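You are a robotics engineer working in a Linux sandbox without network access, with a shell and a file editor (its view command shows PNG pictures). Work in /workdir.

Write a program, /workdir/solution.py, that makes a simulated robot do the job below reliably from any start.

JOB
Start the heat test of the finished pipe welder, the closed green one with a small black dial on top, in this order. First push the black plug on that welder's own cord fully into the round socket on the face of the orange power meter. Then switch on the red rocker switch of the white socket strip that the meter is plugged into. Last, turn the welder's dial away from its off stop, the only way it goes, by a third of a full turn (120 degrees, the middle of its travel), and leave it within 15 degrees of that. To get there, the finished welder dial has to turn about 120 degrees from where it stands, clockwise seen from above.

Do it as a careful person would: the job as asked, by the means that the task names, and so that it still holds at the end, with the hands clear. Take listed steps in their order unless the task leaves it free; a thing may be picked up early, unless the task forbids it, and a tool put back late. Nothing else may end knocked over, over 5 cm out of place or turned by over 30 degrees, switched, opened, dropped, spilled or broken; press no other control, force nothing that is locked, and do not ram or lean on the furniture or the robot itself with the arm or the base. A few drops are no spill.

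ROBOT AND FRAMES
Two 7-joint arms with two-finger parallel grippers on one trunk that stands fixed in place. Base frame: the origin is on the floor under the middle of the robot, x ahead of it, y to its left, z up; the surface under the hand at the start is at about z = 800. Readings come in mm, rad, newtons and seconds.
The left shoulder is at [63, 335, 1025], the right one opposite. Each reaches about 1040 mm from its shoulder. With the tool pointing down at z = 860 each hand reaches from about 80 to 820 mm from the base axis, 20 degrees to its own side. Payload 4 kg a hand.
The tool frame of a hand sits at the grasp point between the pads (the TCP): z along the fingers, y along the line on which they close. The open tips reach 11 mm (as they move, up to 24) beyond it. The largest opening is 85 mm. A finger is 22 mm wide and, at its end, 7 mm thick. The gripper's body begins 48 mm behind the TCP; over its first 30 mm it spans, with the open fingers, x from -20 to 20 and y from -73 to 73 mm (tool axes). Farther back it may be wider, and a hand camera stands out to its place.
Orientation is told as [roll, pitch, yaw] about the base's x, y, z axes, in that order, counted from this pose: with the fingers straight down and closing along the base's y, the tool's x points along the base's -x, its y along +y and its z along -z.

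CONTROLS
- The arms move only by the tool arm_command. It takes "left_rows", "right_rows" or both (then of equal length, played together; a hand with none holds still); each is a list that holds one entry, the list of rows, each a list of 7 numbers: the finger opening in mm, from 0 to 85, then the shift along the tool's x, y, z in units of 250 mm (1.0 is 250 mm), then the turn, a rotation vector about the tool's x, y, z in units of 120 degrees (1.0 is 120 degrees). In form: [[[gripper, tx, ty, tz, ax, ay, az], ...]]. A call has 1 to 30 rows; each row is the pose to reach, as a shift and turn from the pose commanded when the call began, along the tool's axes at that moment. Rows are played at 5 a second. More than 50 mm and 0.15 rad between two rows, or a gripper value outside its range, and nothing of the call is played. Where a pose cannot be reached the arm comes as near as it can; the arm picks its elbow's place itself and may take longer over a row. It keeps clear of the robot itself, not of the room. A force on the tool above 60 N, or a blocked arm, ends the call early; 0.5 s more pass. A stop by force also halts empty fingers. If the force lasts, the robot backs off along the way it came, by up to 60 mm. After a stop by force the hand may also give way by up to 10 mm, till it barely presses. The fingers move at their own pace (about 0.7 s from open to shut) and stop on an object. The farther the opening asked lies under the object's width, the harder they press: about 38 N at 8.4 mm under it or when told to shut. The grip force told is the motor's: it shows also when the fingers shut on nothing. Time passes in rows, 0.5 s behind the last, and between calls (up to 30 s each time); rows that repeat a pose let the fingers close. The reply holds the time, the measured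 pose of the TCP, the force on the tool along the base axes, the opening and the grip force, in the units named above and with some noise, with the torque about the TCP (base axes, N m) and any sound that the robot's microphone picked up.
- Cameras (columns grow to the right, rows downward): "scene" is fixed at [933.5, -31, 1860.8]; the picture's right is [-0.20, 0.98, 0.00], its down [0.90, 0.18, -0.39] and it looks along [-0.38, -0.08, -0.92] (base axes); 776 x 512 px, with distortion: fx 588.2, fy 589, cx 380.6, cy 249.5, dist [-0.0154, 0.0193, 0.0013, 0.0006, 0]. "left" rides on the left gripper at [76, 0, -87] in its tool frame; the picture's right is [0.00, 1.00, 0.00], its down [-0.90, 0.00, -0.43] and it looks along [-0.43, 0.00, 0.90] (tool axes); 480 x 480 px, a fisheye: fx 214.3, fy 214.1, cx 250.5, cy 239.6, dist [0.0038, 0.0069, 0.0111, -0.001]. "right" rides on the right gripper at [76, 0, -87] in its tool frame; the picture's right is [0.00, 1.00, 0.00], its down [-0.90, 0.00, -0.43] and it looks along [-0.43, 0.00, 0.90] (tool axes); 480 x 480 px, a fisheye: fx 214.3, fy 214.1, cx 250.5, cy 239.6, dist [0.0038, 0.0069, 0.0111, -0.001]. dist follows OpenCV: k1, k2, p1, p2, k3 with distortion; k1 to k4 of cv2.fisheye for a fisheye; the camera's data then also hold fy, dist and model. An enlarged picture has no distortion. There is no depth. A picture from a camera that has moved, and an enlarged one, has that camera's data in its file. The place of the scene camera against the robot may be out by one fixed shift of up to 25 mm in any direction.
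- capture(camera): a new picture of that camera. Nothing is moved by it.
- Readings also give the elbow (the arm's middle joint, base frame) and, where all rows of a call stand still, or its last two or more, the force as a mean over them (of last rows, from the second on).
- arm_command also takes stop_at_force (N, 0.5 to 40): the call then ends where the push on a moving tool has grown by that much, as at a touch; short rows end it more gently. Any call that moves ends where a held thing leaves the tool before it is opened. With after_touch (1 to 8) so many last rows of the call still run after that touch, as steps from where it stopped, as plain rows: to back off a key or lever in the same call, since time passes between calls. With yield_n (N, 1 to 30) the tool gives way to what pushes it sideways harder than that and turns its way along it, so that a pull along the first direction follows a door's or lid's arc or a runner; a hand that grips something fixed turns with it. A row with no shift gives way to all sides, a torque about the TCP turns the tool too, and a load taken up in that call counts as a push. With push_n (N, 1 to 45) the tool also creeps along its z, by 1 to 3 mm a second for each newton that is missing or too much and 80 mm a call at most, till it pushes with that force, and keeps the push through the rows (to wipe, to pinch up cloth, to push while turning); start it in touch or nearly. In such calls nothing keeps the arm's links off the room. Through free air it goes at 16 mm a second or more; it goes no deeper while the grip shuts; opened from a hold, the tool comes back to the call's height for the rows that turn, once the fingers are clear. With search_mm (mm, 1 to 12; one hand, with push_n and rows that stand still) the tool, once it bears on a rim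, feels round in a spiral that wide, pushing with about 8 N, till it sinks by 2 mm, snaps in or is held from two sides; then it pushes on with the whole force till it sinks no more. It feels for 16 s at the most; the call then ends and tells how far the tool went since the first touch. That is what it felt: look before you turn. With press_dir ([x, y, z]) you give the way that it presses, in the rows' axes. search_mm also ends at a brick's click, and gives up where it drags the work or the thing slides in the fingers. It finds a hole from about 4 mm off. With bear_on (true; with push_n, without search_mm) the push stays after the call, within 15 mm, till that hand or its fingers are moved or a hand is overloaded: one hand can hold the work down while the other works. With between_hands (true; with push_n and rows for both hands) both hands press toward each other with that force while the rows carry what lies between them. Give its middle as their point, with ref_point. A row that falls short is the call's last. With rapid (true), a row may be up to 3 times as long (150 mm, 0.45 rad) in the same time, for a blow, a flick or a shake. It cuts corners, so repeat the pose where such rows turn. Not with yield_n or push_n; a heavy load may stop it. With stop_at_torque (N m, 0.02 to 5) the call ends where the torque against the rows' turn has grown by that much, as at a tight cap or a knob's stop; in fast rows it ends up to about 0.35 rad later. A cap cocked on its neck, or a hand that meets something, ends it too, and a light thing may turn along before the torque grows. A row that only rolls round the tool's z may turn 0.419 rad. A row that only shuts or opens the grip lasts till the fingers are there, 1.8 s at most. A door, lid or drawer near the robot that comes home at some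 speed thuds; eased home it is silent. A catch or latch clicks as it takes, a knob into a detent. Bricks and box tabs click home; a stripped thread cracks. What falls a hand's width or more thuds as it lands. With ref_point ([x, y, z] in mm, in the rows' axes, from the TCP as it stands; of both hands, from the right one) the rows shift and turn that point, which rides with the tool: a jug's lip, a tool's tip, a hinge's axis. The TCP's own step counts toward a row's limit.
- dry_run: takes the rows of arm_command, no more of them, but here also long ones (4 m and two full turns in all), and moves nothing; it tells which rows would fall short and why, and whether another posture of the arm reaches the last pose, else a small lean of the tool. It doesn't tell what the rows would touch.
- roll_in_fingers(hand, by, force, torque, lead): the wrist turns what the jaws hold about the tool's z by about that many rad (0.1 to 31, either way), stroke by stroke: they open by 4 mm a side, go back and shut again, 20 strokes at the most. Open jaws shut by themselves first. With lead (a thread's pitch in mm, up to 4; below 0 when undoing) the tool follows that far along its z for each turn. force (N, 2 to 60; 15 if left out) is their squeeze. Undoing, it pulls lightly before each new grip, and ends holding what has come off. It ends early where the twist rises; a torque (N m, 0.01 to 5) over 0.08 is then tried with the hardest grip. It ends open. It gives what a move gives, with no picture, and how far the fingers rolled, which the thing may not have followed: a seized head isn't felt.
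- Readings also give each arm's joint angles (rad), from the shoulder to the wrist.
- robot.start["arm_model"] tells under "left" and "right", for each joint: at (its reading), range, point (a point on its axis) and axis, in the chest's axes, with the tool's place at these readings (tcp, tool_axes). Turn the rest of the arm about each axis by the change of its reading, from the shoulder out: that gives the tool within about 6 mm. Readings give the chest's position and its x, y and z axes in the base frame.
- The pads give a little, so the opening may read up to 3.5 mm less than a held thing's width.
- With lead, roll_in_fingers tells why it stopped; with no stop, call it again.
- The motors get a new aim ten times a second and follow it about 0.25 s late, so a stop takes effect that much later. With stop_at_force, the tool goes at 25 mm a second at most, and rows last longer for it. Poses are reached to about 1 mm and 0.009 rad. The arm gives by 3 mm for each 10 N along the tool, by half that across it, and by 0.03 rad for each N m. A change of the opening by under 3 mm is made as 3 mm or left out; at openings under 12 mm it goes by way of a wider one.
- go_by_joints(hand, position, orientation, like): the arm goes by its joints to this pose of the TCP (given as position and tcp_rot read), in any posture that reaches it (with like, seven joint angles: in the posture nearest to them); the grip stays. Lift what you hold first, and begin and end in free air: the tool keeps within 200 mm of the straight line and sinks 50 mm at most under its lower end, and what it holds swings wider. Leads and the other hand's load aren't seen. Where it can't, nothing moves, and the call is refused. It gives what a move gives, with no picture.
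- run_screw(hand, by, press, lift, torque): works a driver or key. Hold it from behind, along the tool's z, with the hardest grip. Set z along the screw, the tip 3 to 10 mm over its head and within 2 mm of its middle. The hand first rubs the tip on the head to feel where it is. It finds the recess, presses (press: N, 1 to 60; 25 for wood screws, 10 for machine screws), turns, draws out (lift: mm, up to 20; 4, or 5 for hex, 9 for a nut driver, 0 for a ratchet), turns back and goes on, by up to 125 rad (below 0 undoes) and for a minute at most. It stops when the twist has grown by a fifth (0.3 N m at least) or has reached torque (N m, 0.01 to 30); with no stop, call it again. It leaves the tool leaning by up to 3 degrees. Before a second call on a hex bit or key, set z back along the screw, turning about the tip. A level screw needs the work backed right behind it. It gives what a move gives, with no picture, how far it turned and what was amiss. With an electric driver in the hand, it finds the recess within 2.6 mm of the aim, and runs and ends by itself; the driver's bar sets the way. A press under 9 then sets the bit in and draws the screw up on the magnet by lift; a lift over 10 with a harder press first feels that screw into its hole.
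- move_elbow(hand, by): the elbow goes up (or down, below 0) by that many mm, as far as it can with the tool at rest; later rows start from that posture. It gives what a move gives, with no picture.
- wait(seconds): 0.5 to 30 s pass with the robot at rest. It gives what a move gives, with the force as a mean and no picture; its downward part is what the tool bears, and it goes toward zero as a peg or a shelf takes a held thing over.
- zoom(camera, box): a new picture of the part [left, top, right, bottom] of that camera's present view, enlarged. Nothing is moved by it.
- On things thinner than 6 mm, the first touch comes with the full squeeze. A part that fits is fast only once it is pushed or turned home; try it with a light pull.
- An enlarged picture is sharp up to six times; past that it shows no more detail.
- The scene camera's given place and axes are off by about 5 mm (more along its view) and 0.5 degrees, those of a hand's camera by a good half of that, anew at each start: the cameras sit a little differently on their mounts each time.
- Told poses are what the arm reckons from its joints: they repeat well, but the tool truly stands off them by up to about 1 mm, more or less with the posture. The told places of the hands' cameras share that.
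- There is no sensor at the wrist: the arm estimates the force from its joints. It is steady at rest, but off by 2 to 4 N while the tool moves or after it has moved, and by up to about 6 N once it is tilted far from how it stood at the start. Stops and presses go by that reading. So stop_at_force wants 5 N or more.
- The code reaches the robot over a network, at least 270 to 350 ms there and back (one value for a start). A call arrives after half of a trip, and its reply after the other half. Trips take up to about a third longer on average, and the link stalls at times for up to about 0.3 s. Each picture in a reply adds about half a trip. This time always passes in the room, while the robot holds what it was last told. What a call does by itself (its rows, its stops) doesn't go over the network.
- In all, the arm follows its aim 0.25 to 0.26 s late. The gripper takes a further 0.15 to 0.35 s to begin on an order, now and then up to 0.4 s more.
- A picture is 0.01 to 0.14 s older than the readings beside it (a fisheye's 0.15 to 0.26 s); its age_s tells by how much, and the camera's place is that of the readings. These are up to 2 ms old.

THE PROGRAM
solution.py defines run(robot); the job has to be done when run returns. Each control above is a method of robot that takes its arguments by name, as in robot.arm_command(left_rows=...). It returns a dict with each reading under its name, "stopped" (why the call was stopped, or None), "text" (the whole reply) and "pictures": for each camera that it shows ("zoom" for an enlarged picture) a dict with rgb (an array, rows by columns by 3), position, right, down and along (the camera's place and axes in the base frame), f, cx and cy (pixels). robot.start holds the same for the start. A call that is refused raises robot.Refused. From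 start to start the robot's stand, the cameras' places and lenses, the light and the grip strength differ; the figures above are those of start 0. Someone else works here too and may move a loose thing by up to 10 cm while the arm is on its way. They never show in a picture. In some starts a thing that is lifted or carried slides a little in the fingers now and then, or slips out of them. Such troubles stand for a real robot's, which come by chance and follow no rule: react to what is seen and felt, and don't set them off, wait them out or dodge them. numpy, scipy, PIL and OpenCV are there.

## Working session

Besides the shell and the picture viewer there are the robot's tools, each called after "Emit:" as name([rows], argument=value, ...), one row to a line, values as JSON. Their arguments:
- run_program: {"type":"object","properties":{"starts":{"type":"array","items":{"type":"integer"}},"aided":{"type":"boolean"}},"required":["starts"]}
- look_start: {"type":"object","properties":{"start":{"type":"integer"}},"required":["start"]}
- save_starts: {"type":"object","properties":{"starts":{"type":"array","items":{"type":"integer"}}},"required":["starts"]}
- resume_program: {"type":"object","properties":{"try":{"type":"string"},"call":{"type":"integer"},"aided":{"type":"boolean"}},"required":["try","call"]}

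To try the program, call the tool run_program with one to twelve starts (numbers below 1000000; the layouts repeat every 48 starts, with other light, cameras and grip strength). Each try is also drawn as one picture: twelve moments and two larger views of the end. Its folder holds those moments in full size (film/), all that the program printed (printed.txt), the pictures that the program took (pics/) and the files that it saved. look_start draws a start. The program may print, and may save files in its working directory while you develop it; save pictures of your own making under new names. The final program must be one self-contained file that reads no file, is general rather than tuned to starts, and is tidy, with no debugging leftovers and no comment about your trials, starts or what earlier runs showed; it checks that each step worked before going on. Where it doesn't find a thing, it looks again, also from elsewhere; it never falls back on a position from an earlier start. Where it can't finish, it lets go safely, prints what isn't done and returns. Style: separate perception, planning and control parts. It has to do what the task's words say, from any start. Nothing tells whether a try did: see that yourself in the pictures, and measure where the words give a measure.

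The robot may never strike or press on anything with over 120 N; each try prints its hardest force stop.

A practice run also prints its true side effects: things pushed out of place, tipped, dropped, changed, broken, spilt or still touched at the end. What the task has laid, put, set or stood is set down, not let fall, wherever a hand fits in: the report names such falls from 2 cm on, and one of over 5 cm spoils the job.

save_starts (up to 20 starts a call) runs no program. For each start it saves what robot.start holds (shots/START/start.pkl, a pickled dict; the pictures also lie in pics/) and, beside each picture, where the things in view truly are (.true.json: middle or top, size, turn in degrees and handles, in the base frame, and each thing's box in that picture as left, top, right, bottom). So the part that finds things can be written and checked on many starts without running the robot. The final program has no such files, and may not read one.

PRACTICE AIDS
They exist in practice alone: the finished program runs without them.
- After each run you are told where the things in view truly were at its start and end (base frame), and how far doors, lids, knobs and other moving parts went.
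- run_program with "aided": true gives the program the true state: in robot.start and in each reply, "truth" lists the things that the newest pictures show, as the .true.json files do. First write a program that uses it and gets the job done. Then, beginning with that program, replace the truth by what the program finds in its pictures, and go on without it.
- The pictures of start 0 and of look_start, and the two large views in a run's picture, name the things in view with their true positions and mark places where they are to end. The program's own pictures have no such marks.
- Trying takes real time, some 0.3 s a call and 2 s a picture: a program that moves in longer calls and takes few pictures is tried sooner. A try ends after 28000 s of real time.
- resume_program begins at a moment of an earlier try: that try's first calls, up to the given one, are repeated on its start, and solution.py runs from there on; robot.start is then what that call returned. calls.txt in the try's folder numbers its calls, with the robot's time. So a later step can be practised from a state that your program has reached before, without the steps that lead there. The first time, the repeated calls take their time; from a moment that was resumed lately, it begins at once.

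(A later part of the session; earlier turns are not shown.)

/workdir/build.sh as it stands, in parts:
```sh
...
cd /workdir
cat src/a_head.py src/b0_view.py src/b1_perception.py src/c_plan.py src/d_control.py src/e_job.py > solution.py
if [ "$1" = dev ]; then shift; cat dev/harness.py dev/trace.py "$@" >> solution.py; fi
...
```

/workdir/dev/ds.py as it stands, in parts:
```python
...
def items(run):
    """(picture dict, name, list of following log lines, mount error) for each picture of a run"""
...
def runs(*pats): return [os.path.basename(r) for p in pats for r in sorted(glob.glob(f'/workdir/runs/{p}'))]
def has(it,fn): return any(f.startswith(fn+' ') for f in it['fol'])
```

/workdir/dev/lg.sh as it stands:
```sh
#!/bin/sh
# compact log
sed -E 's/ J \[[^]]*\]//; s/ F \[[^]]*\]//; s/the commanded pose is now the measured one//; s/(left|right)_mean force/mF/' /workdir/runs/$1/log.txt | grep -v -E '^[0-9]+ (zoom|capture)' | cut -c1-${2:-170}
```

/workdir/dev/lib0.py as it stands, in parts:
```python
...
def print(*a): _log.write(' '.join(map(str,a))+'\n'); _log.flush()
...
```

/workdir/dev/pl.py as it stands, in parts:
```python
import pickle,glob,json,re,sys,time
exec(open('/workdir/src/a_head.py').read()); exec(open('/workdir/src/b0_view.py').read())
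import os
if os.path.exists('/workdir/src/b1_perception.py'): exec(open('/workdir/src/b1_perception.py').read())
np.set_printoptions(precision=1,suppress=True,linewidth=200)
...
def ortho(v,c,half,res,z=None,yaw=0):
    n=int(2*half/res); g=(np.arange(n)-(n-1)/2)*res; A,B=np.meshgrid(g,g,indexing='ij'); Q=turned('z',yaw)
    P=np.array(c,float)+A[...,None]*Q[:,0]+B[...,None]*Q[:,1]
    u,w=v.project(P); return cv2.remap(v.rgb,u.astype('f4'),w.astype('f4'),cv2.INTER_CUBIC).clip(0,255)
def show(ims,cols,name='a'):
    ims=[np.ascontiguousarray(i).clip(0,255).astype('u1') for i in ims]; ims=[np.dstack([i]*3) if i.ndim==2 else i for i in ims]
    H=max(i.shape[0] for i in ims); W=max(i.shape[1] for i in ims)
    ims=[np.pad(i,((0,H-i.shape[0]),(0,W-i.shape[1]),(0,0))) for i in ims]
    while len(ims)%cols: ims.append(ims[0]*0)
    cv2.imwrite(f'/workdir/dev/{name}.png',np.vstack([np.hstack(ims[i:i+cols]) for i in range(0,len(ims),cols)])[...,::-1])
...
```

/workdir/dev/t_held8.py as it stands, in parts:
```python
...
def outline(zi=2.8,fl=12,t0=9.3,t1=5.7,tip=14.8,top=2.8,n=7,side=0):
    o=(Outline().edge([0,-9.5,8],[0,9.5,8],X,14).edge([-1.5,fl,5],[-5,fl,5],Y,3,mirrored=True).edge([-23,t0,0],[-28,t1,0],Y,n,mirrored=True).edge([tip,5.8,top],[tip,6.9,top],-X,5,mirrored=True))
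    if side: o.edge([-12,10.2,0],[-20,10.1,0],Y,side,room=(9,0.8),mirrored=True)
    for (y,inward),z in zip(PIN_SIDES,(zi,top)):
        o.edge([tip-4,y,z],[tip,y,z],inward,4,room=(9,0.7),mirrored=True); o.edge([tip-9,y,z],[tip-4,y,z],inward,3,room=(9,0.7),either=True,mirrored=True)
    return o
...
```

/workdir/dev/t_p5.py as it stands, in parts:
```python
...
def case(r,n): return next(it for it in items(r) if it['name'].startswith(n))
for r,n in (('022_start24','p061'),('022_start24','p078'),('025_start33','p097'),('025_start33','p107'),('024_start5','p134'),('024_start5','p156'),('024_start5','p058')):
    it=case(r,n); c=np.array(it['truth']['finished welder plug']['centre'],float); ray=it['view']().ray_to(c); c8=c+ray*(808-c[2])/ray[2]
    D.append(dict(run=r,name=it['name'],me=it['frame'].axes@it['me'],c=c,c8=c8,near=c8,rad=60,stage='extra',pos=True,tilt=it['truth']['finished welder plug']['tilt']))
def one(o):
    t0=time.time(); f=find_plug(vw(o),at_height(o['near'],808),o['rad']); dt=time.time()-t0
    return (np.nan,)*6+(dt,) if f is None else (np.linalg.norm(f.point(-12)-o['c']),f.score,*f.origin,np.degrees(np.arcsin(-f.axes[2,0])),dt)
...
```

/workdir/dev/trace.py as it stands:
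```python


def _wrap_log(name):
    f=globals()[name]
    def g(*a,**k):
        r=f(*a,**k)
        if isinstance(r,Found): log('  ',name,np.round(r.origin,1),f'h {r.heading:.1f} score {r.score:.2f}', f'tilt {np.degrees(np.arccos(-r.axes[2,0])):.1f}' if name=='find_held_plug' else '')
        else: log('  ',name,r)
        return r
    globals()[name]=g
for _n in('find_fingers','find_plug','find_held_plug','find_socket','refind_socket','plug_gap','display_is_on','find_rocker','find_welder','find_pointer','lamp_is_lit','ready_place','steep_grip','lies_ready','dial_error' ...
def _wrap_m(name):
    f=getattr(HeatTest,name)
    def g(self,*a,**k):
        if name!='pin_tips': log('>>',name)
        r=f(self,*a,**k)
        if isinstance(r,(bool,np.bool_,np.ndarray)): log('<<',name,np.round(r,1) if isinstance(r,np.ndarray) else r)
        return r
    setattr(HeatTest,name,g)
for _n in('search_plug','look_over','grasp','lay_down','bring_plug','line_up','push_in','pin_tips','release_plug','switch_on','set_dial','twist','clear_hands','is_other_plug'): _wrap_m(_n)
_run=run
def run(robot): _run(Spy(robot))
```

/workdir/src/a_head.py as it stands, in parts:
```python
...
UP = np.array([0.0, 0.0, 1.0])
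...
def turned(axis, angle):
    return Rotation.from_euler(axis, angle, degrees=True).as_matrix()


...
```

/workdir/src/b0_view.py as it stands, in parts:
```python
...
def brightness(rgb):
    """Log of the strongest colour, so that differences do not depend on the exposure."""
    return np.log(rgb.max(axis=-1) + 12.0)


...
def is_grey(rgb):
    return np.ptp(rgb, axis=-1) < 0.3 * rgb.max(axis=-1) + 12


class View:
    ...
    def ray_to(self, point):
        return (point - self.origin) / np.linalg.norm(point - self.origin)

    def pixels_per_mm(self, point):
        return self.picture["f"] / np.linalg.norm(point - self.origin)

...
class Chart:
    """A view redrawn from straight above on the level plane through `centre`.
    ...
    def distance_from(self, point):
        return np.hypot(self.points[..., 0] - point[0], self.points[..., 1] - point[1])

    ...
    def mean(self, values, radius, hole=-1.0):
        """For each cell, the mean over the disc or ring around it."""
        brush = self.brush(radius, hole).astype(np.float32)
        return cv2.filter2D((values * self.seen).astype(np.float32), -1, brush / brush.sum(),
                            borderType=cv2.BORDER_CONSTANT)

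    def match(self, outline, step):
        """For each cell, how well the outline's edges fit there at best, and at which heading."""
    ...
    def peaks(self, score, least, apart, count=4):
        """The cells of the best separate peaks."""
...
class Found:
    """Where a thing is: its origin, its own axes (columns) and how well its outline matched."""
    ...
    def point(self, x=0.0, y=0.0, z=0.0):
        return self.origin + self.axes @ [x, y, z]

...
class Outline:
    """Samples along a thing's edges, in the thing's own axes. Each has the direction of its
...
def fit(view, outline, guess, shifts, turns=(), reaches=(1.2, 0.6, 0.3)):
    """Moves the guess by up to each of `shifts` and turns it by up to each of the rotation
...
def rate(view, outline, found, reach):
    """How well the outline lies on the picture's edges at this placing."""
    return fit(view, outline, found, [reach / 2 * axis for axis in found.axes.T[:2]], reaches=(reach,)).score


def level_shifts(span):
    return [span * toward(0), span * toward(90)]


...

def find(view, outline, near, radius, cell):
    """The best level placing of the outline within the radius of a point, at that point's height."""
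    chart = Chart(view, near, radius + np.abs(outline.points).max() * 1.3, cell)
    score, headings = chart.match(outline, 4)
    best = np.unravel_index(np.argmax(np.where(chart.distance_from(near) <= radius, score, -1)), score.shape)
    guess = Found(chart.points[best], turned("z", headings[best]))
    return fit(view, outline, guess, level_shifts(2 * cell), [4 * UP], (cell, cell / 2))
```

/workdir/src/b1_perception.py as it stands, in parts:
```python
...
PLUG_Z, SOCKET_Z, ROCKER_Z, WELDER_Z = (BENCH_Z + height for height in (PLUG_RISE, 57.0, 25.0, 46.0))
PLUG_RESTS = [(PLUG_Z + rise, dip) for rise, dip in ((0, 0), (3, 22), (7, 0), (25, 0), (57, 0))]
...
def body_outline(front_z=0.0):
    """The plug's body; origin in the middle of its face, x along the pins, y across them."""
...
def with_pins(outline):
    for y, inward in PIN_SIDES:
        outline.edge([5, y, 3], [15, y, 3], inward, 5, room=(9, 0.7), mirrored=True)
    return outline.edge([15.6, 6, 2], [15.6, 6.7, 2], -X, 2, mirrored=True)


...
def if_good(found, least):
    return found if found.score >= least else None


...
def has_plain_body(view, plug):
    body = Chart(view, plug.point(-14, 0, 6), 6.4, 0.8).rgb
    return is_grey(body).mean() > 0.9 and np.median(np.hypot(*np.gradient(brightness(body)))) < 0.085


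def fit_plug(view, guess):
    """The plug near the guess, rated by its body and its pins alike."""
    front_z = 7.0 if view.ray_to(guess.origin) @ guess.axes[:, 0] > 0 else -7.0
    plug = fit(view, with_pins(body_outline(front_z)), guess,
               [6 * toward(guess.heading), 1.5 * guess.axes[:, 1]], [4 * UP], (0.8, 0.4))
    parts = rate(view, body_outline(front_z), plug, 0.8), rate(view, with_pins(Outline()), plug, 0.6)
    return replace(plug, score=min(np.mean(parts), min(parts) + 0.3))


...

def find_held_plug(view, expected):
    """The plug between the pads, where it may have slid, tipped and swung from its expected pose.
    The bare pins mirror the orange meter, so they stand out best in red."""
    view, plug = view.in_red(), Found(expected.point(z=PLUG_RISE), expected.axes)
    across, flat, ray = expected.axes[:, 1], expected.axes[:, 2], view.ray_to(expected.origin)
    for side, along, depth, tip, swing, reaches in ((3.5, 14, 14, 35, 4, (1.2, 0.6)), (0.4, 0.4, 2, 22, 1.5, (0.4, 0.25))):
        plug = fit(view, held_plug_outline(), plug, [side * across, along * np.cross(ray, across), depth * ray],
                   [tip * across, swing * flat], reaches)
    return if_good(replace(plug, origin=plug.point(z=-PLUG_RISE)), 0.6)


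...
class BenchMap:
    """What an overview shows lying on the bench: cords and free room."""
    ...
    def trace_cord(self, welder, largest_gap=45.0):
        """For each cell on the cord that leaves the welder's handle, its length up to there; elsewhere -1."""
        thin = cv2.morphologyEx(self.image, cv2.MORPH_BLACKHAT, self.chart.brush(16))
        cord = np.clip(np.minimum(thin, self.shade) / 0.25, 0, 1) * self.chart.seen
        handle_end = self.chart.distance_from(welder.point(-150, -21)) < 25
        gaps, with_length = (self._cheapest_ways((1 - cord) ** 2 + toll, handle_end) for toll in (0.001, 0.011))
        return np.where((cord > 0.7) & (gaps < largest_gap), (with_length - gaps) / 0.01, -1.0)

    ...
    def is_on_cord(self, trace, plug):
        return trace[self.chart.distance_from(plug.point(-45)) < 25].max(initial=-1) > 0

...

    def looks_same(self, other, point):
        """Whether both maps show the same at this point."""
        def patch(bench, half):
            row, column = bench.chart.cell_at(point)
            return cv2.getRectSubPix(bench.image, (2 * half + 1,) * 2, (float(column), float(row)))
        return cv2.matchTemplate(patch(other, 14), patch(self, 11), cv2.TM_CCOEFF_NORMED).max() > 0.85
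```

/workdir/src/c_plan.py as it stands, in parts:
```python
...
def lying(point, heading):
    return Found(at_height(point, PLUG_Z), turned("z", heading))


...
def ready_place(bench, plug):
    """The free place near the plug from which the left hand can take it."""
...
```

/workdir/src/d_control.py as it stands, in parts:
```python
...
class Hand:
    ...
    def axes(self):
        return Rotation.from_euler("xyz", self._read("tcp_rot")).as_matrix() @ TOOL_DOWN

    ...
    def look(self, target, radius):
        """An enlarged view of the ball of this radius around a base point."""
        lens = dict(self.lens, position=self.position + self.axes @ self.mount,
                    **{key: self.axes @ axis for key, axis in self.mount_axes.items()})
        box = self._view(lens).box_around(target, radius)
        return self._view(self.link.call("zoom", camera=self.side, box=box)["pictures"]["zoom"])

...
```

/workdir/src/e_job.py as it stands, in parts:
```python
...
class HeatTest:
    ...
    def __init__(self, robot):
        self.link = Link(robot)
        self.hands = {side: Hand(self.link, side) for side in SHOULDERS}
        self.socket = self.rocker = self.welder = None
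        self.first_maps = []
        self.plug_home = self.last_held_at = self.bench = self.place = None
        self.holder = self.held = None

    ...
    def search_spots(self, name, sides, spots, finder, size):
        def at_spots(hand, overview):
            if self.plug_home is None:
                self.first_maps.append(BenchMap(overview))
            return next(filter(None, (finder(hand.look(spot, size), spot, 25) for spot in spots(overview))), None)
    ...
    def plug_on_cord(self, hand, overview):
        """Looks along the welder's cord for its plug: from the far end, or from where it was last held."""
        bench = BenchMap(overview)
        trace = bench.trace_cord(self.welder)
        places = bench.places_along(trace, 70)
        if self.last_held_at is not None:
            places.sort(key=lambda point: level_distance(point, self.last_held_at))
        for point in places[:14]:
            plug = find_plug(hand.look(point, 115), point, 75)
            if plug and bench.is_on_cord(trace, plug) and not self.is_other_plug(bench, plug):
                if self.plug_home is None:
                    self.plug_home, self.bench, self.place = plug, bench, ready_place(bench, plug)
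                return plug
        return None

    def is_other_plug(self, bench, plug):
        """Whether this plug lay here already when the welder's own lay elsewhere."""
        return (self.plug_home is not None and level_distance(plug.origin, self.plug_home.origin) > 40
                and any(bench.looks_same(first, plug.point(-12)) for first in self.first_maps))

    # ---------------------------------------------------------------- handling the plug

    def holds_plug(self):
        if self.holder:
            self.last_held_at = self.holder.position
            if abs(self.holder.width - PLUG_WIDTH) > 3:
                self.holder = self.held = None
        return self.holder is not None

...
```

```bash
cd /workdir && dev/lg.sh 026_start10 130 | sed -n '/DROPPED/,/>> bring_plug/p' | grep -v -E '^[0-9]+ (left|right)' | uniq -c | cut -c5- | head -70; echo; dev/lg.sh 026_start7 130 | sed -n '/DROPPED/,$p' | grep -E 'TRUTH|find_plug \[|grasp|look_over|stopped|lay_down' | head -40
```

```text
  1 DROPPED
  1 TRUTH {'name': 'finished welder plug', 'centre': [804.0, 31.0, 816.0], 'size': [16.0, 24.0, 56.0], 'yaw': -81.0, 'tilt': 88, 'foot
  1 << bring_plug False
  1    find_socket [610.1 335.6 857. ] h -66.7 score 0.92 
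  1 >> search_plug
  1    find_pointer [ 769.8 -388.1  857. ] h 116.1 score 0.90 
  1    find_welder [ 767.6 -386.5  846. ] h -0.7 score 0.71 
  1    find_plug None
  1    find_plug [753.2 120.9 808. ] h 54.3 score 0.59 
  1 >> is_other_plug
  1 << is_other_plug True
  1    find_plug None
  1    find_plug [743.8  95.5 833. ] h 48.8 score 0.61 
  1 >> is_other_plug
  1 << is_other_plug True
  2    find_plug None
  1    find_plug [638.3 118.2 808. ] h 106.2 score 0.49 
  1 >> is_other_plug
  1 << is_other_plug True
  2    find_plug None
  1    find_plug [638.2 104.6 811. ] h 106.4 score 0.54 
  1 >> is_other_plug
  1 << is_other_plug True
  6    find_plug None
  1    find_plug [752.9 120.7 808. ] h 48.7 score 0.59 
  1 >> is_other_plug
  1 << is_other_plug False
  1    lies_ready False
  1    steep_grip ('right', 25.0)
  1 >> look_over
  1    find_fingers [710.8  72.4 953.2] h 48.7 score 0.68 
  1    find_plug [752.2 121.1 808. ] h 48.1 score 0.68 
  1 >> grasp
  1    find_plug [751.  119.5 808. ] h 48.2 score 0.69 
  1 << grasp True
  1 >> lay_down
  1    find_plug [ 759.4 -184.3  808. ] h -22.3 score 0.64 
  1    lies_ready False
  1    steep_grip ('right', 12.0)
  1 >> look_over
  1    find_fingers [ 705.2 -160.3  955.2] h -22.2 score 0.50 
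  1    find_plug [ 758.7 -184.4  808. ] h -22.3 score 0.63 
  1 >> grasp
  1    find_plug [ 756.1 -183.9  811. ] h -22.5 score 0.68 
  1 << grasp True
  1 >> lay_down
  1    find_plug [ 751.8 -190.1  808. ] h -16.7 score 0.66 
  1    lies_ready False
  1    steep_grip ('right', 12.0)
  1 >> look_over
  1    find_fingers [ 694.9 -171.8  953.7] h -17.0 score 0.61 
  1    find_plug [ 749.9 -190.2  808. ] h -16.7 score 0.68 
  1 >> grasp
  1    find_plug [ 748. -190.  811.] h -15.7 score 0.63 
  1 << grasp True
  1 >> lay_down
  1    find_plug [ 748.7 -179.2  808. ] h -7.1 score 0.69 
  1    lies_ready True
  1 >> look_over
  1    find_fingers [ 677.2 -173.2  949.5] h -7.1 score 0.68 
  1    find_plug [ 749.4 -180.8  808. ] h -7.6 score 0.74 
  1 >> grasp
  1    find_plug [ 749.7 -180.   808. ] h -8.4 score 0.66 
  1 << grasp True
  1 >> bring_plug

TRUTH {'name': 'finished welder plug', 'centre': [720.0, -141.0, 812.0], 'size': [16.0, 24.0, 56.0], 'yaw': -28.0, 'tilt': 91, 'fo
   find_plug [ 722.3 -142.5  833. ] h 20.6 score 0.67 
   find_plug [ 722.4 -142.6  833. ] h 20.7 score 0.68 
   find_plug [ 722.1 -142.6  833. ] h 20.6 score 0.67 
   find_plug [ 728.3 -134.   815. ] h 22.7 score 0.65 
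   find_plug [650.4  77.5 808. ] h 54.8 score 0.54 
   find_plug [ 726.1 -126.6  808. ] h 16.4 score 0.52 
>> look_over
   find_plug [ 728.7 -134.1  815. ] h 22.6 score 0.67 
   find_plug [ 722.6 -142.6  833. ] h 20.8 score 0.67 
   find_plug [ 722.7 -142.5  833. ] h 20.9 score 0.69 
   find_plug [651.2  77.8 808. ] h 54.6 score 0.54 
   find_plug [ 725.9 -126.   808. ] h 16.8 score 0.52 
>> look_over
   find_plug [ 722.7 -142.7  833. ] h 20.8 score 0.69 
   find_plug [ 722.3 -142.8  833. ] h 20.6 score 0.66 
   find_plug [ 728.7 -134.2  815. ] h 22.7 score 0.65 
   find_plug [ 726.  -126.5  808. ] h 17.0 score 0.51 
>> look_over
   find_plug [ 722.5 -142.5  833. ] h 20.6 score 0.68 
   find_plug [ 722.2 -142.6  833. ] h 20.8 score 0.65 
   find_plug [ 728.5 -134.1  815. ] h 22.7 score 0.64 
   find_plug [651.2  77.8 808. ] h 55.5 score 0.53 
   find_plug [650.7  77.7 808. ] h 54.0 score 0.53 
   find_plug [ 726.4 -126.3  808. ] h 16.5 score 0.52 
>> look_over
   find_plug [ 722.2 -142.9  833. ] h 20.8 score 0.66 
   find_plug [ 722.1 -143.   833. ] h 20.6 score 0.66 
   find_plug [650.2  77.1 808. ] h 53.7 score 0.56 
   find_plug [ 726.2 -126.6  808. ] h 16.3 score 0.51 
>> look_over
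   find_plug [ 722.2 -142.8  833. ] h 20.7 score 0.67 
   find_plug [ 728.4 -134.3  815. ] h 22.8 score 0.65 
   find_plug [650.5  77.4 808. ] h 55.3 score 0.54 
   find_plug [ 725.6 -126.6  808. ] h 16.4 score 0.51 
>> look_over
   find_plug [ 723.  -142.8  833. ] h 20.6 score 0.68 
   find_plug [ 723.1 -142.8  833. ] h 21.0 score 0.67 
   find_plug [ 729.  -134.2  815. ] h 22.4 score 0.64 
   find_plug [651.   77.6 808. ] h 54.2 score 0.54 
```

```bash
cd /workdir && ls runs/026_start10/*drop* runs/026_start10/p0[4-6]*png | head -20; python - <<'E'
exec(open('/workdir/dev/ds.py').read())
its=[it for it in items('026_start10') if it['kind']=='capture']
print([(i['name']) for i in its])
ims=[ortho(it['view'](),[640,-50,803],380,1.2)*1.2 for it in its[:6]]
show(ims,3)
E
```

```text
runs/026_start10/p039_scene_drop.pkl
runs/026_start10/p039_scene_drop.png
runs/026_start10/p041_left_.png
runs/026_start10/p042_left_.png
runs/026_start10/p045_right_.png
runs/026_start10/p046_right_.png
runs/026_start10/p047_right_.png
runs/026_start10/p048_right_.png
runs/026_start10/p049_right_.png
runs/026_start10/p050_right_.png
runs/026_start10/p051_right_.png
runs/026_start10/p052_right_.png
runs/026_start10/p053_right_.png
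runs/026_start10/p054_right_.png
runs/026_start10/p055_right_.png
runs/026_start10/p056_right_.png
runs/026_start10/p057_right_.png
runs/026_start10/p058_right_.png
runs/026_start10/p059_right_.png
runs/026_start10/p060_right_.png
['p005_left_', 'p007_left_', 'p011_right_', 'p013_right_', 'p041_left_', 'p045_right_', 'p047_right_', 'p064_left_', 'p067_right_']
```

View /workdir/dev/a.png

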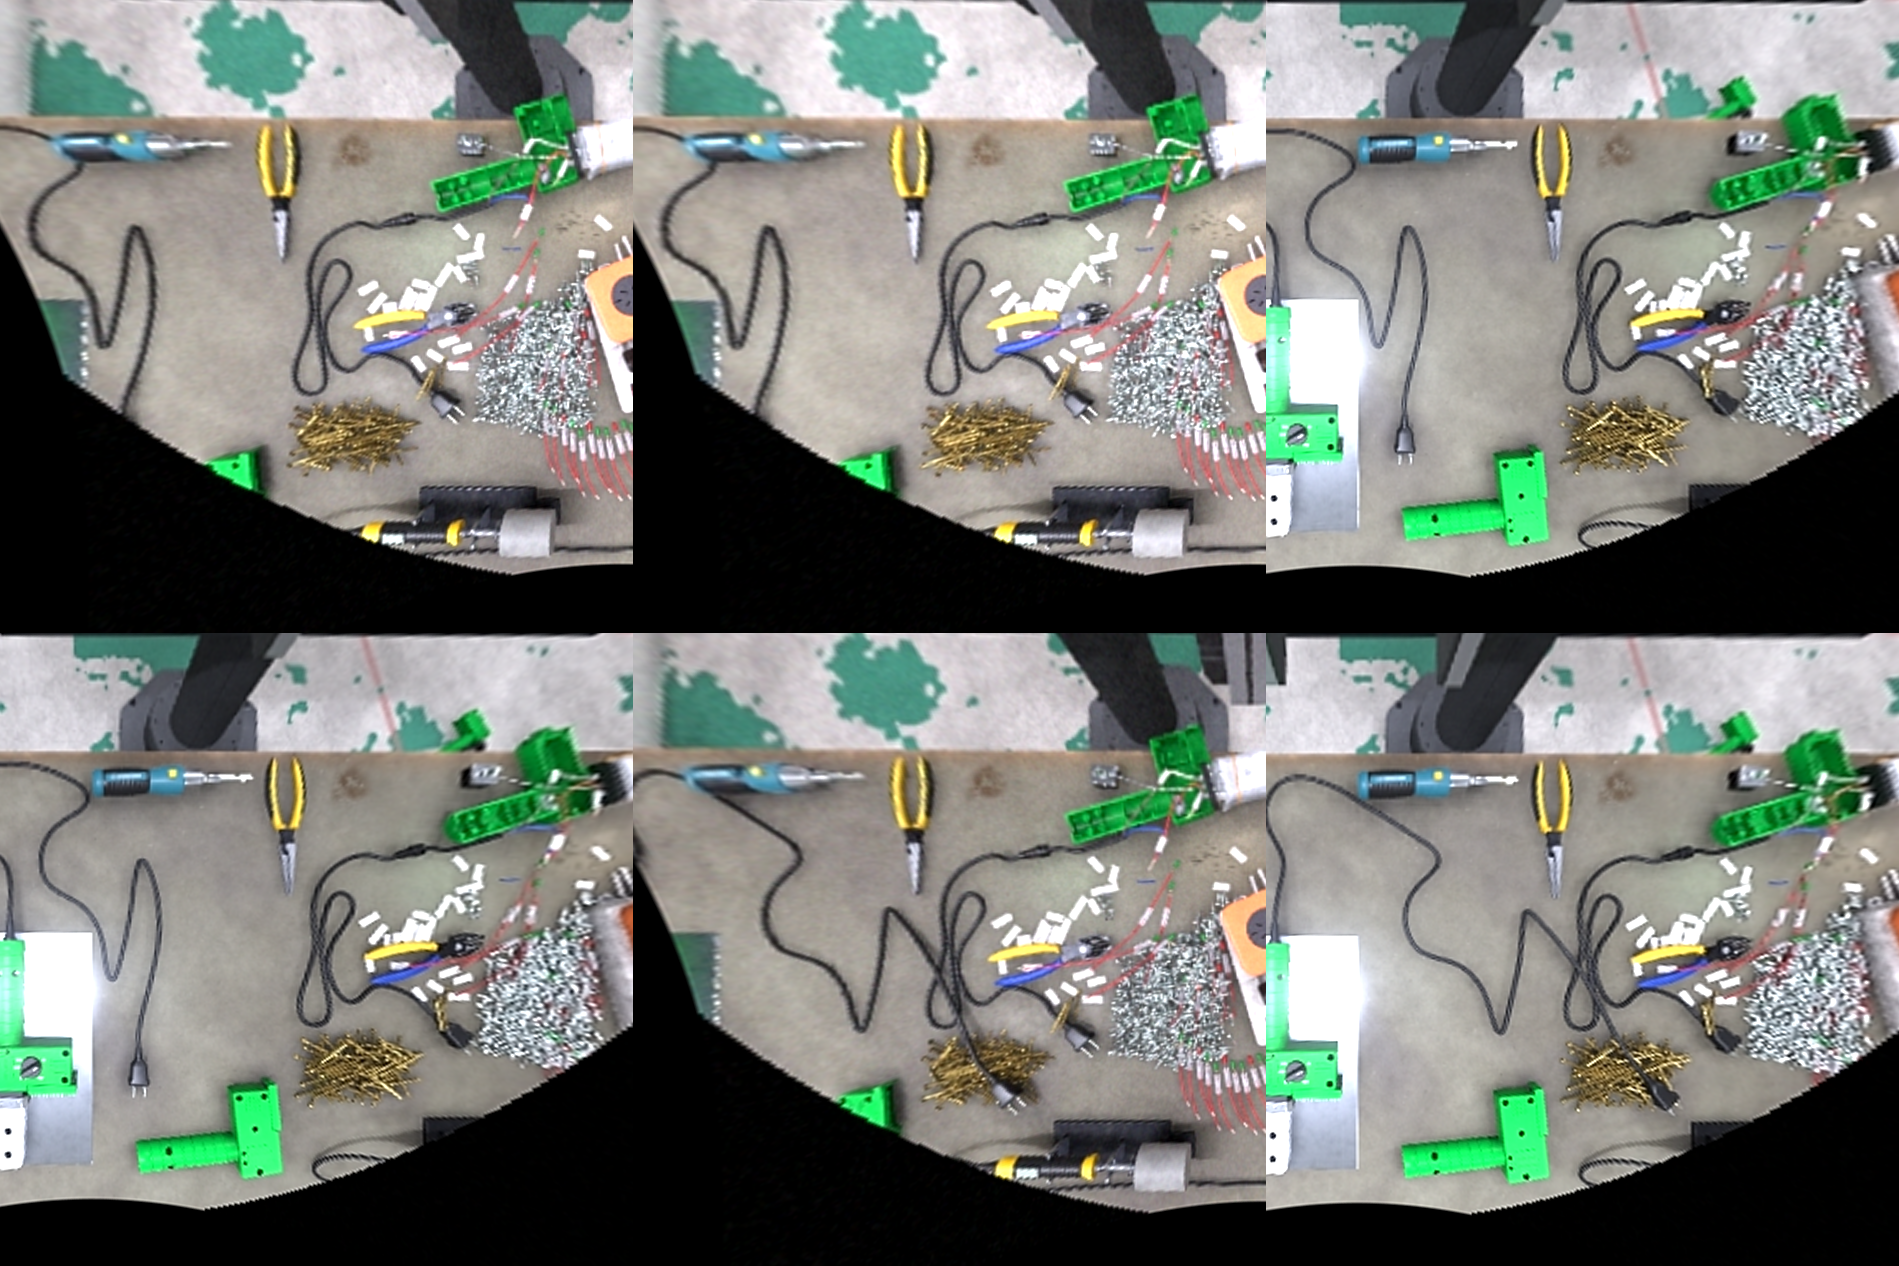

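```bash
cd /workdir && cat > dev/t_dark.py <<'E'
exec(open('/workdir/dev/ds.py').read())
np.set_printoptions(precision=2)
def darkness(b):
    d=b.chart.mean(np.minimum(b.shade,0.5),7); return d
ims=[]
for r in runs('025*','026*'):
    its=[it for it in items(r) if it['kind']=='capture'][:3]
    m=its[0]['truth'].get('power meter') or next(i['truth']['power meter'] for i in items(r) if 'power meter' in i['truth']); off=np.array(m['centre'],float)-[605,354,0]; off[2]=0
    out=[]
    for it in (its[0],its[2]):
        b=BenchMap(it['view']()); d=darkness(b)
        out.append([d[b.chart.distance_from(np.array(p)+off)<12].max() for p in ((745,112,0),(804,31,0),(790,-20,0),(820,-91,0),(720,-150,0),(643,284,0),(650,0,0))])
        if r=='026_start10': ims.append(np.dstack([b.chart.rgb[...,0],b.chart.rgb[...,1],(d>0.28)*255])[200:520,100:580]); ims[-1]=cv2.resize(ims[-1].astype('f4'),None,fx=2,fy=2)
    print(r,np.array(out[0]),np.array(out[1]))
show(ims,2)
its=[it for it in items('026_start7') if it['stage']=='look_over' and has(it,'find_plug')]
it2=[it for it in items('026_start10') if it['name'][:4] in('p048','p065','p068')]
show([i['view']().rgb*1.2 for i in its[2:3]+it2],4,'b')
E
python dev/t_dark.py
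```

```text
025_start20 [ 0.5   0.27  0.13  0.49  0.    0.26 -0.01] [0.48 0.24 0.1  0.06 0.01 0.19 0.09]
025_start24 [ 0.46  0.26  0.17  0.    0.01  0.33 -0.02] [ 0.5   0.07  0.05  0.07 -0.    0.21  0.09]
025_start25 [0.5  0.24 0.2  0.47 0.   0.23 0.  ] [0.46 0.29 0.06 0.07 0.01 0.17 0.08]
025_start31 [0.46 0.17 0.11 0.41 0.01 0.31 0.  ] [0.5  0.19 0.14 0.09 0.   0.26 0.1 ]
025_start32 [ 0.5   0.27  0.09  0.   -0.01  0.25 -0.01] [0.5  0.13 0.13 0.06 0.01 0.23 0.1 ]
025_start33 [0.49 0.24 0.13 0.24 0.   0.29 0.  ] [ 0.5   0.25  0.04  0.07 -0.    0.27  0.11]
025_start34 [ 0.5   0.21  0.2   0.5   0.01  0.32 -0.01] [0.48 0.29 0.15 0.06 0.01 0.16 0.06]
025_start35 [ 0.48  0.22  0.1   0.45  0.02  0.37 -0.01] [0.5  0.14 0.07 0.06 0.   0.26 0.16]
026_start10 [ 0.49  0.34  0.15  0.    0.    0.36 -0.03] [0.5  0.24 0.15 0.05 0.   0.34 0.17]
026_start11 [ 0.49  0.15  0.14  0.11  0.01  0.2  -0.01] [0.5  0.24 0.1  0.06 0.01 0.24 0.08]
026_start6 [ 0.49  0.26  0.09  0.   -0.    0.19 -0.01] [0.5  0.2  0.08 0.07 0.01 0.23 0.12]
026_start7 [ 0.5   0.23  0.19  0.5   0.01  0.35 -0.01] [0.46 0.32 0.07 0.08 0.01 0.02 0.07]
026_start8 [ 0.46  0.37  0.2   0.23 -0.01  0.33  0.01] [ 0.5   0.08  0.03  0.04 -0.    0.19  0.1 ]
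026_start9 [ 0.46  0.18  0.15  0.49  0.    0.29 -0.02] [0.5  0.18 0.06 0.08 0.01 0.39 0.13]
```

View /workdir/dev/a.png

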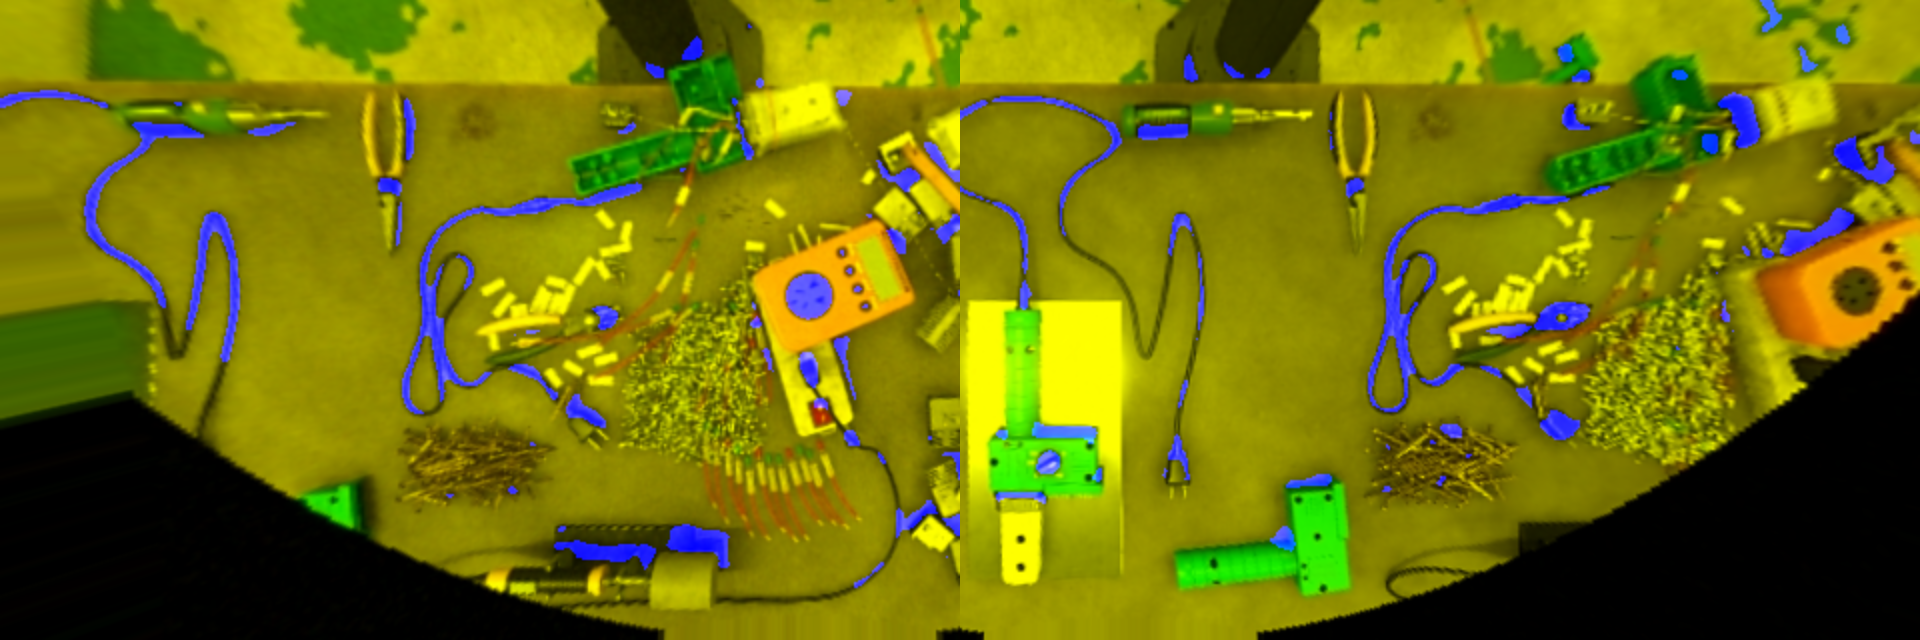

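View /workdir/dev/b.png

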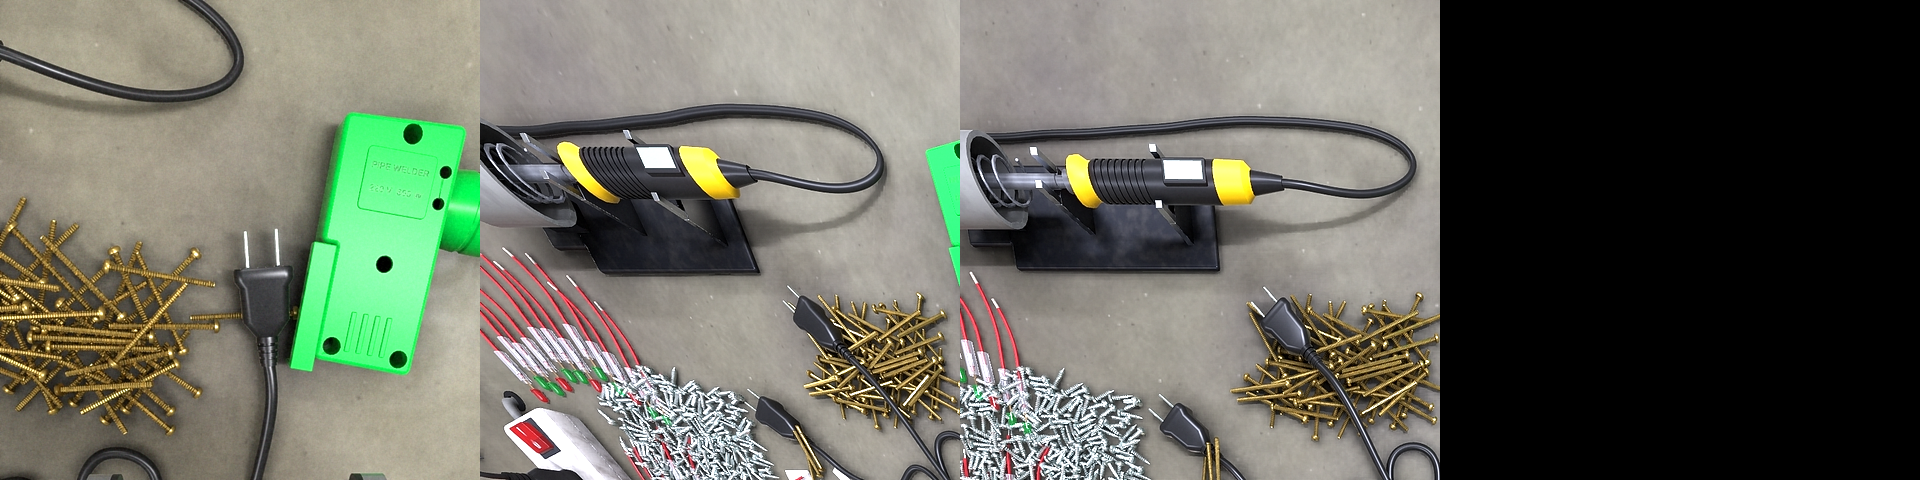

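```bash
cd /workdir && cat > dev/t_dark.py <<'E'
exec(open('/workdir/dev/ds.py').read())
np.set_printoptions(precision=2)
T=[]
for r in runs('022*','025*','026*'):
    its=[it for it in items(r) if it['kind']=='capture'][:3]
    m=next(i['truth']['power meter'] for i in items(r) if 'power meter' in i['truth']); off=np.array(m['centre'],float)-[605,354,0]; off[2]=0
    row=[]
    for it in (its[0],its[2]):
        b=BenchMap(it['view']()); P=b.chart.points-off
        for rad in (7,9,11):
            d=b.chart.mean(np.minimum(b.shade,0.5),rad)
            own=(P[...,0]>520)&(P[...,0]<730)&(P[...,1]>-330)&(P[...,1]<-200)&(b.chart.mean(b.chart.seen,25)>0.99)
            pile=b.chart.distance_from(np.array([785,0,0])+off)<55
            row+=[d[b.chart.distance_from(np.array([745,112,0])+off)<12].max(),d[own].max(),np.percentile(d[pile],99)]
    T.append(row)
T=np.array(T).reshape(len(T),2,3,3)
for v in (0,1):
    for k,rad in enumerate((7,9,11)): print('view',v,'r',rad,'decoy min/med',T[:,v,k,0].min().round(2),np.median(T[:,v,k,0]).round(2),'cord max',T[:,v,k,1].max().round(2),'pile',T[:,v,k,2].max().round(2))
E
python dev/t_dark.py
```

```text
view 0 r 7 decoy min/med 0.46 0.49 cord max 0.5 pile 0.29
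view 0 r 9 decoy min/med 0.41 0.45 cord max 0.48 pile 0.24
view 0 r 11 decoy min/med 0.37 0.44 cord max 0.45 pile 0.22
view 1 r 7 decoy min/med 0.45 0.5 cord max 0.47 pile 0.33
view 1 r 9 decoy min/med 0.45 0.48 cord max 0.43 pile 0.3
view 1 r 11 decoy min/med 0.45 0.48 cord max 0.4 pile 0.28
```

```bash
cd /workdir && python - <<'E'
p='src/b0_view.py'; s=open(p).read()
a=s.index('def find(view')
s=s[:a]+'''def candidates(view, outline, near, radius, cell, count):
    """The likeliest level placings of the outline within the radius of a point, at that point's height."""
    chart = Chart(view, near, radius + np.abs(outline.points).max() * 1.3, cell)
    score, headings = chart.match(outline, 4)
    score[chart.distance_from(near) > radius] = -1
    return [Found(chart.points[peak], turned("z", headings[peak])) for peak in chart.peaks(score, -1, 20, count)]


def find(view, outline, near, radius, cell):
    """The best level placing of the outline within the radius of a point, at that point's height."""
    guess = next(iter(candidates(view, outline, near, radius, cell, 1)), Found(near, np.eye(3)))
    return fit(view, outline, guess, level_shifts(2 * cell), [4 * UP], (cell, cell / 2))
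'''
open(p,'w').write(s)
p='src/b1_perception.py'; s=open(p).read()
a=s.index('def fit_plug'); b=s.index('def find_held_plug')
s=s[:a]+'''def fit_plug(view, rough, z, dip):
    """The plug at this height on the line of sight, rated by its body and its pins alike."""
    guess = Found(view.at_level(rough.origin, z), rough.axes @ turned("y", dip))
    front_z = 7.0 if view.ray_to(guess.origin) @ guess.axes[:, 0] > 0 else -7.0
    plug = fit(view, with_pins(body_outline(front_z)), guess,
               [6 * rough.axes[:, 0], 2 * rough.axes[:, 1]], [6 * UP], (0.8, 0.4))
    parts = rate(view, body_outline(front_z), plug, 0.8), rate(view, with_pins(Outline()), plug, 0.6)
    return replace(plug, score=min(np.mean(parts), min(parts) + 0.3))


def find_plug(view, near, radius):
    """A plug that lies on the bench, or else on other things, level or nose down."""
    roughs = candidates(view, with_pins(body_outline()), near, radius, 0.8, 6)
    roughs = [rough for rough in roughs if has_plain_body(view, rough)][:3]
    best = Found(near, np.eye(3))
    for (z, dip), rough in product(sorted(PLUG_RESTS, key=lambda rest: abs(rest[0] - near[2])), roughs):
        if best.score < 0.62:
            plug = fit_plug(view, rough, z, dip)
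            best = plug if plug.score > best.score + 0.04 else best
    return if_good(best, 0.48)


'''+s[b:]
s=s.replace('''    body = Chart(view, plug.point(-14, 0, 6), 6.4, 0.8).rgb
    return is_grey(body).mean() > 0.9 and np.median(np.hypot(*np.gradient(brightness(body)))) < 0.085
''','''    body = Chart(view, plug.point(-14, 0, 6), 6.4, 0.8).rgb
    return is_grey(body).mean() > 0.9 and np.median(np.hypot(*np.gradient(brightness(body)))) < 0.085
''')
a=s.index('    def looks_same')
s=s[:a]+'''    def shows_no_plug(self, point):
        """Whether nothing dark as large as a plug lies at this point; None if it is out of view."""
        around = self.chart.distance_from(point) < 14
        if not self.chart.seen[around].all():
            return None
        return bool(self.chart.mean(np.minimum(self.shade, 0.5), 9)[around].max() < 0.34)
'''
open(p,'w').write(s)
p='src/b0_view.py'; s=open(p).read()
s=s.replace('''    def pixels_per_mm(self''','''    def at_level(self, point, z):
        """Where the line of sight through a point meets this height."""
        ray = self.ray_to(point)
        return point + ray * (z - point[2]) / ray[2]

    def pixels_per_mm(self''')
open(p,'w').write(s)
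p='src/e_job.py'; s=open(p).read()
a=s.index('        for point in places[:14]'); b=s.index('    # ---------------------------------------------------------------- handling')
s=s[:a]+'''        for point in places[:14]:
            view = hand.look(point, 115)
            plug = find_plug(view, point, 75)
            if plug and bench.is_on_cord(trace, plug) and not self.may_be_other_plug(view, plug):
                if self.bench is None:
                    self.bench, self.first_trace, self.place = bench, trace, ready_place(bench, plug)
                return plug
        return None

    def may_be_other_plug(self, view, plug):
        """Once moved, the cord may cross others. From then on a plug is trusted only where
        this cord lay at first, or where the first overviews showed none."""
        if self.bench is None or self.bench.is_on_cord(self.first_trace, plug):
            return False
        verdicts = {first.shows_no_plug(view.at_level(plug.point(-12), PLUG_Z)) for first in self.first_maps}
        return verdicts - {None} != {True}

'''+s[b:]
s=s.replace("self.plug_home = self.last_held_at = self.bench = self.place = None","self.bench = self.first_trace = self.place = self.last_held_at = None")
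s=s.replace("if self.plug_home is None:","if self.bench is None:")
open(p,'w').write(s)
E
sed -i 's/is_other_plug/may_be_other_plug/' dev/trace.py
cat > dev/t_gap.py <<'E'
exec(open('/workdir/dev/ds.py').read())
G=[]
for r in runs('02*'):
    I=items(r); its=[it for it in I if it['kind']=='capture' and it['h']=='right']
    if len(its)<2: continue
    m=next(i['truth']['power meter'] for i in I if 'power meter' in i['truth']); off=np.array(m['centre'],float)-[605,354,0]; off[2]=0
    w=Found(np.array([766,-387,846.])+off,np.eye(3)); b=BenchMap(its[1]['view']())
    own=lying(np.array([799,-265,0])+off,0); dec=lying(np.array([752,121,0])+off,48)
    lo=[next((g for g in (2,5,10,20,30,45,60,80,100,130) if b.is_on_cord(b.trace_cord(w,g),p)),999) for p in (own,dec)]
    G.append(lo)
G=np.array(G); print(np.unique(G[:,0],return_counts=True),np.unique(G[:,1],return_counts=True))
E
timeout 560 python dev/t_gap.py
```

```text
(array([ 2,  5, 30]), array([42,  1,  2])) (array([ 80, 100, 999]), array([26, 17,  2]))
```

```bash
cd /workdir && sed -i "s/('024_start5','p058')):/('024_start5','p058'),('026_start10','p048'),('026_start10','p065'),('026_start10','p068')):/; s/^def one(o):/D=[o for k,o in enumerate(D) if o['pos'] or k%3==0]\ndef one(o):/" dev/t_p5.py && time timeout 570 python dev/t_p5.py; python - <<'E'
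exec(open('/workdir/dev/ds.py').read())
it=[it for it in items('026_start7') if it['stage']=='look_over' and has(it,'find_plug')][2]
print(find_plug(it['view'](),np.array([726,-126,808.]),35))
E
```

```text
Found(origin=array([ 730.3, -135.8,  808. ]), axes=array([[ 0.9, -0.4,  0. ],
       [ 0.4,  0.9,  0. ],
       [ 0. ,  0. ,  1. ]]), score=np.float64(0.6169593036174774))Traceback (most recent call last):
  File "/workdir/dev/t_p5.py", line 7, in <module>
    it=case(r,n); c=np.array(it['truth']['finished welder plug']['centre'],float); ray=it['view']().ray_to(c); c8=c+ray*(808-c[2])/ray[2]
  File "/workdir/dev/t_p5.py", line 5, in case
    def case(r,n): return next(it for it in items(r) if it['name'].startswith(n))
                          ~~~~^^^^^^^^^^^^^^^^^^^^^^^^^^^^^^^^^^^^^^^^^^^^^^^^^^^
StopIteration

real	0m1.593s
user	0m1.087s
sys	0m0.394s
```

```bash
cd /workdir && ls runs/026_start10/p06[4-9]*.pkl runs/026_start10/p048*.pkl; sed -i "s/,('026_start10','p065')//" dev/t_p5.py && time timeout 570 python dev/t_p5.py
```

```text
runs/026_start10/p048_right_.pkl
runs/026_start10/p064_left_.pkl
runs/026_start10/p067_right_.pkl
runs/026_start10/p068_right_.pkl
runs/026_start10/p069_right_.pkl
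time [0.89 3.62 7.61]
neg 024 0 p049_ri search 808.0 90 [257.97   0.52 749.26  69.66 808.    -0.  ]
neg 024 0 p052_ri is_oth 808.0 90 [258.04   0.54 749.54  69.73 808.    -0.  ]
neg 024 1 p060_ri search 812.0 94 [185.04   0.48 768.52  45.95 811.    22.  ]
POS 024 1 p127_le search 813.0 94 [nan nan nan nan nan nan]
neg 024 1 p237_ri search 808.0 90 [159.72   0.5  767.52  47.25 811.    22.  ]
POS 024 1 p254_ri grasp 808.0 90 [   7.03    0.56  713.97 -104.08  815.     -0.  ]
neg 024 1 p332_ri search 808.0 90 [205.05   0.49 546.59  23.08 865.    -0.  ]
POS 024 2 p027_ri search 808.0 90 [   7.24    0.8   706.05 -266.71  808.     -0.  ]
POS 024 2 p068_ri search 814.0 90 [ 26.1    0.51 725.09 -40.31 833.    -0.  ]
POS 024 3 p052_ri search 815.0 90 [ 28.45   0.55 735.61  55.48 833.    -0.  ]
POS 024 3 p084_ri is_oth 815.0 90 [  7.5    0.53 743.63  78.31 808.    -0.  ]
POS 024 3 p093_ri look_o 815.0 90 [ 62.76   0.62 699.9  119.84 808.    -0.  ]
neg 024 5 p133_le search 865.0 90 [  1.11   0.59 544.07 244.85 865.    -0.  ]
POS 022 24 p061_le extra 814.0 69 [   1.89    0.51  773.43 -164.81  811.     22.  ]
POS 022 24 p078_ri extra 814.0 69 [nan nan nan nan nan nan]
POS 025 33 p097_le extra 815.0 65 [   2.63    0.56  728.29 -176.99  811.     22.  ]
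POS 025 33 p107_ri extra 815.0 64 [nan nan nan nan nan nan]
POS 024 5 p134_le extra 865.0 90 [  1.38   0.54 543.9  244.58 865.    -0.  ]
POS 024 5 p156_ri extra 865.0 90 [nan nan nan nan nan nan]
POS 024 5 p058_ri extra 865.0 90 [108.29   0.55 538.89 337.97 808.    -0.  ]
POS 026 10 p048_ri extra 816.0 88 [ 13.95   0.58 819.81  48.17 808.    -0.  ]
POS 026 10 p068_ri extra 816.0 88 [nan nan nan nan nan nan]
216
real	5m35.388s
user	10m59.333s
sys	0m0.632s
```

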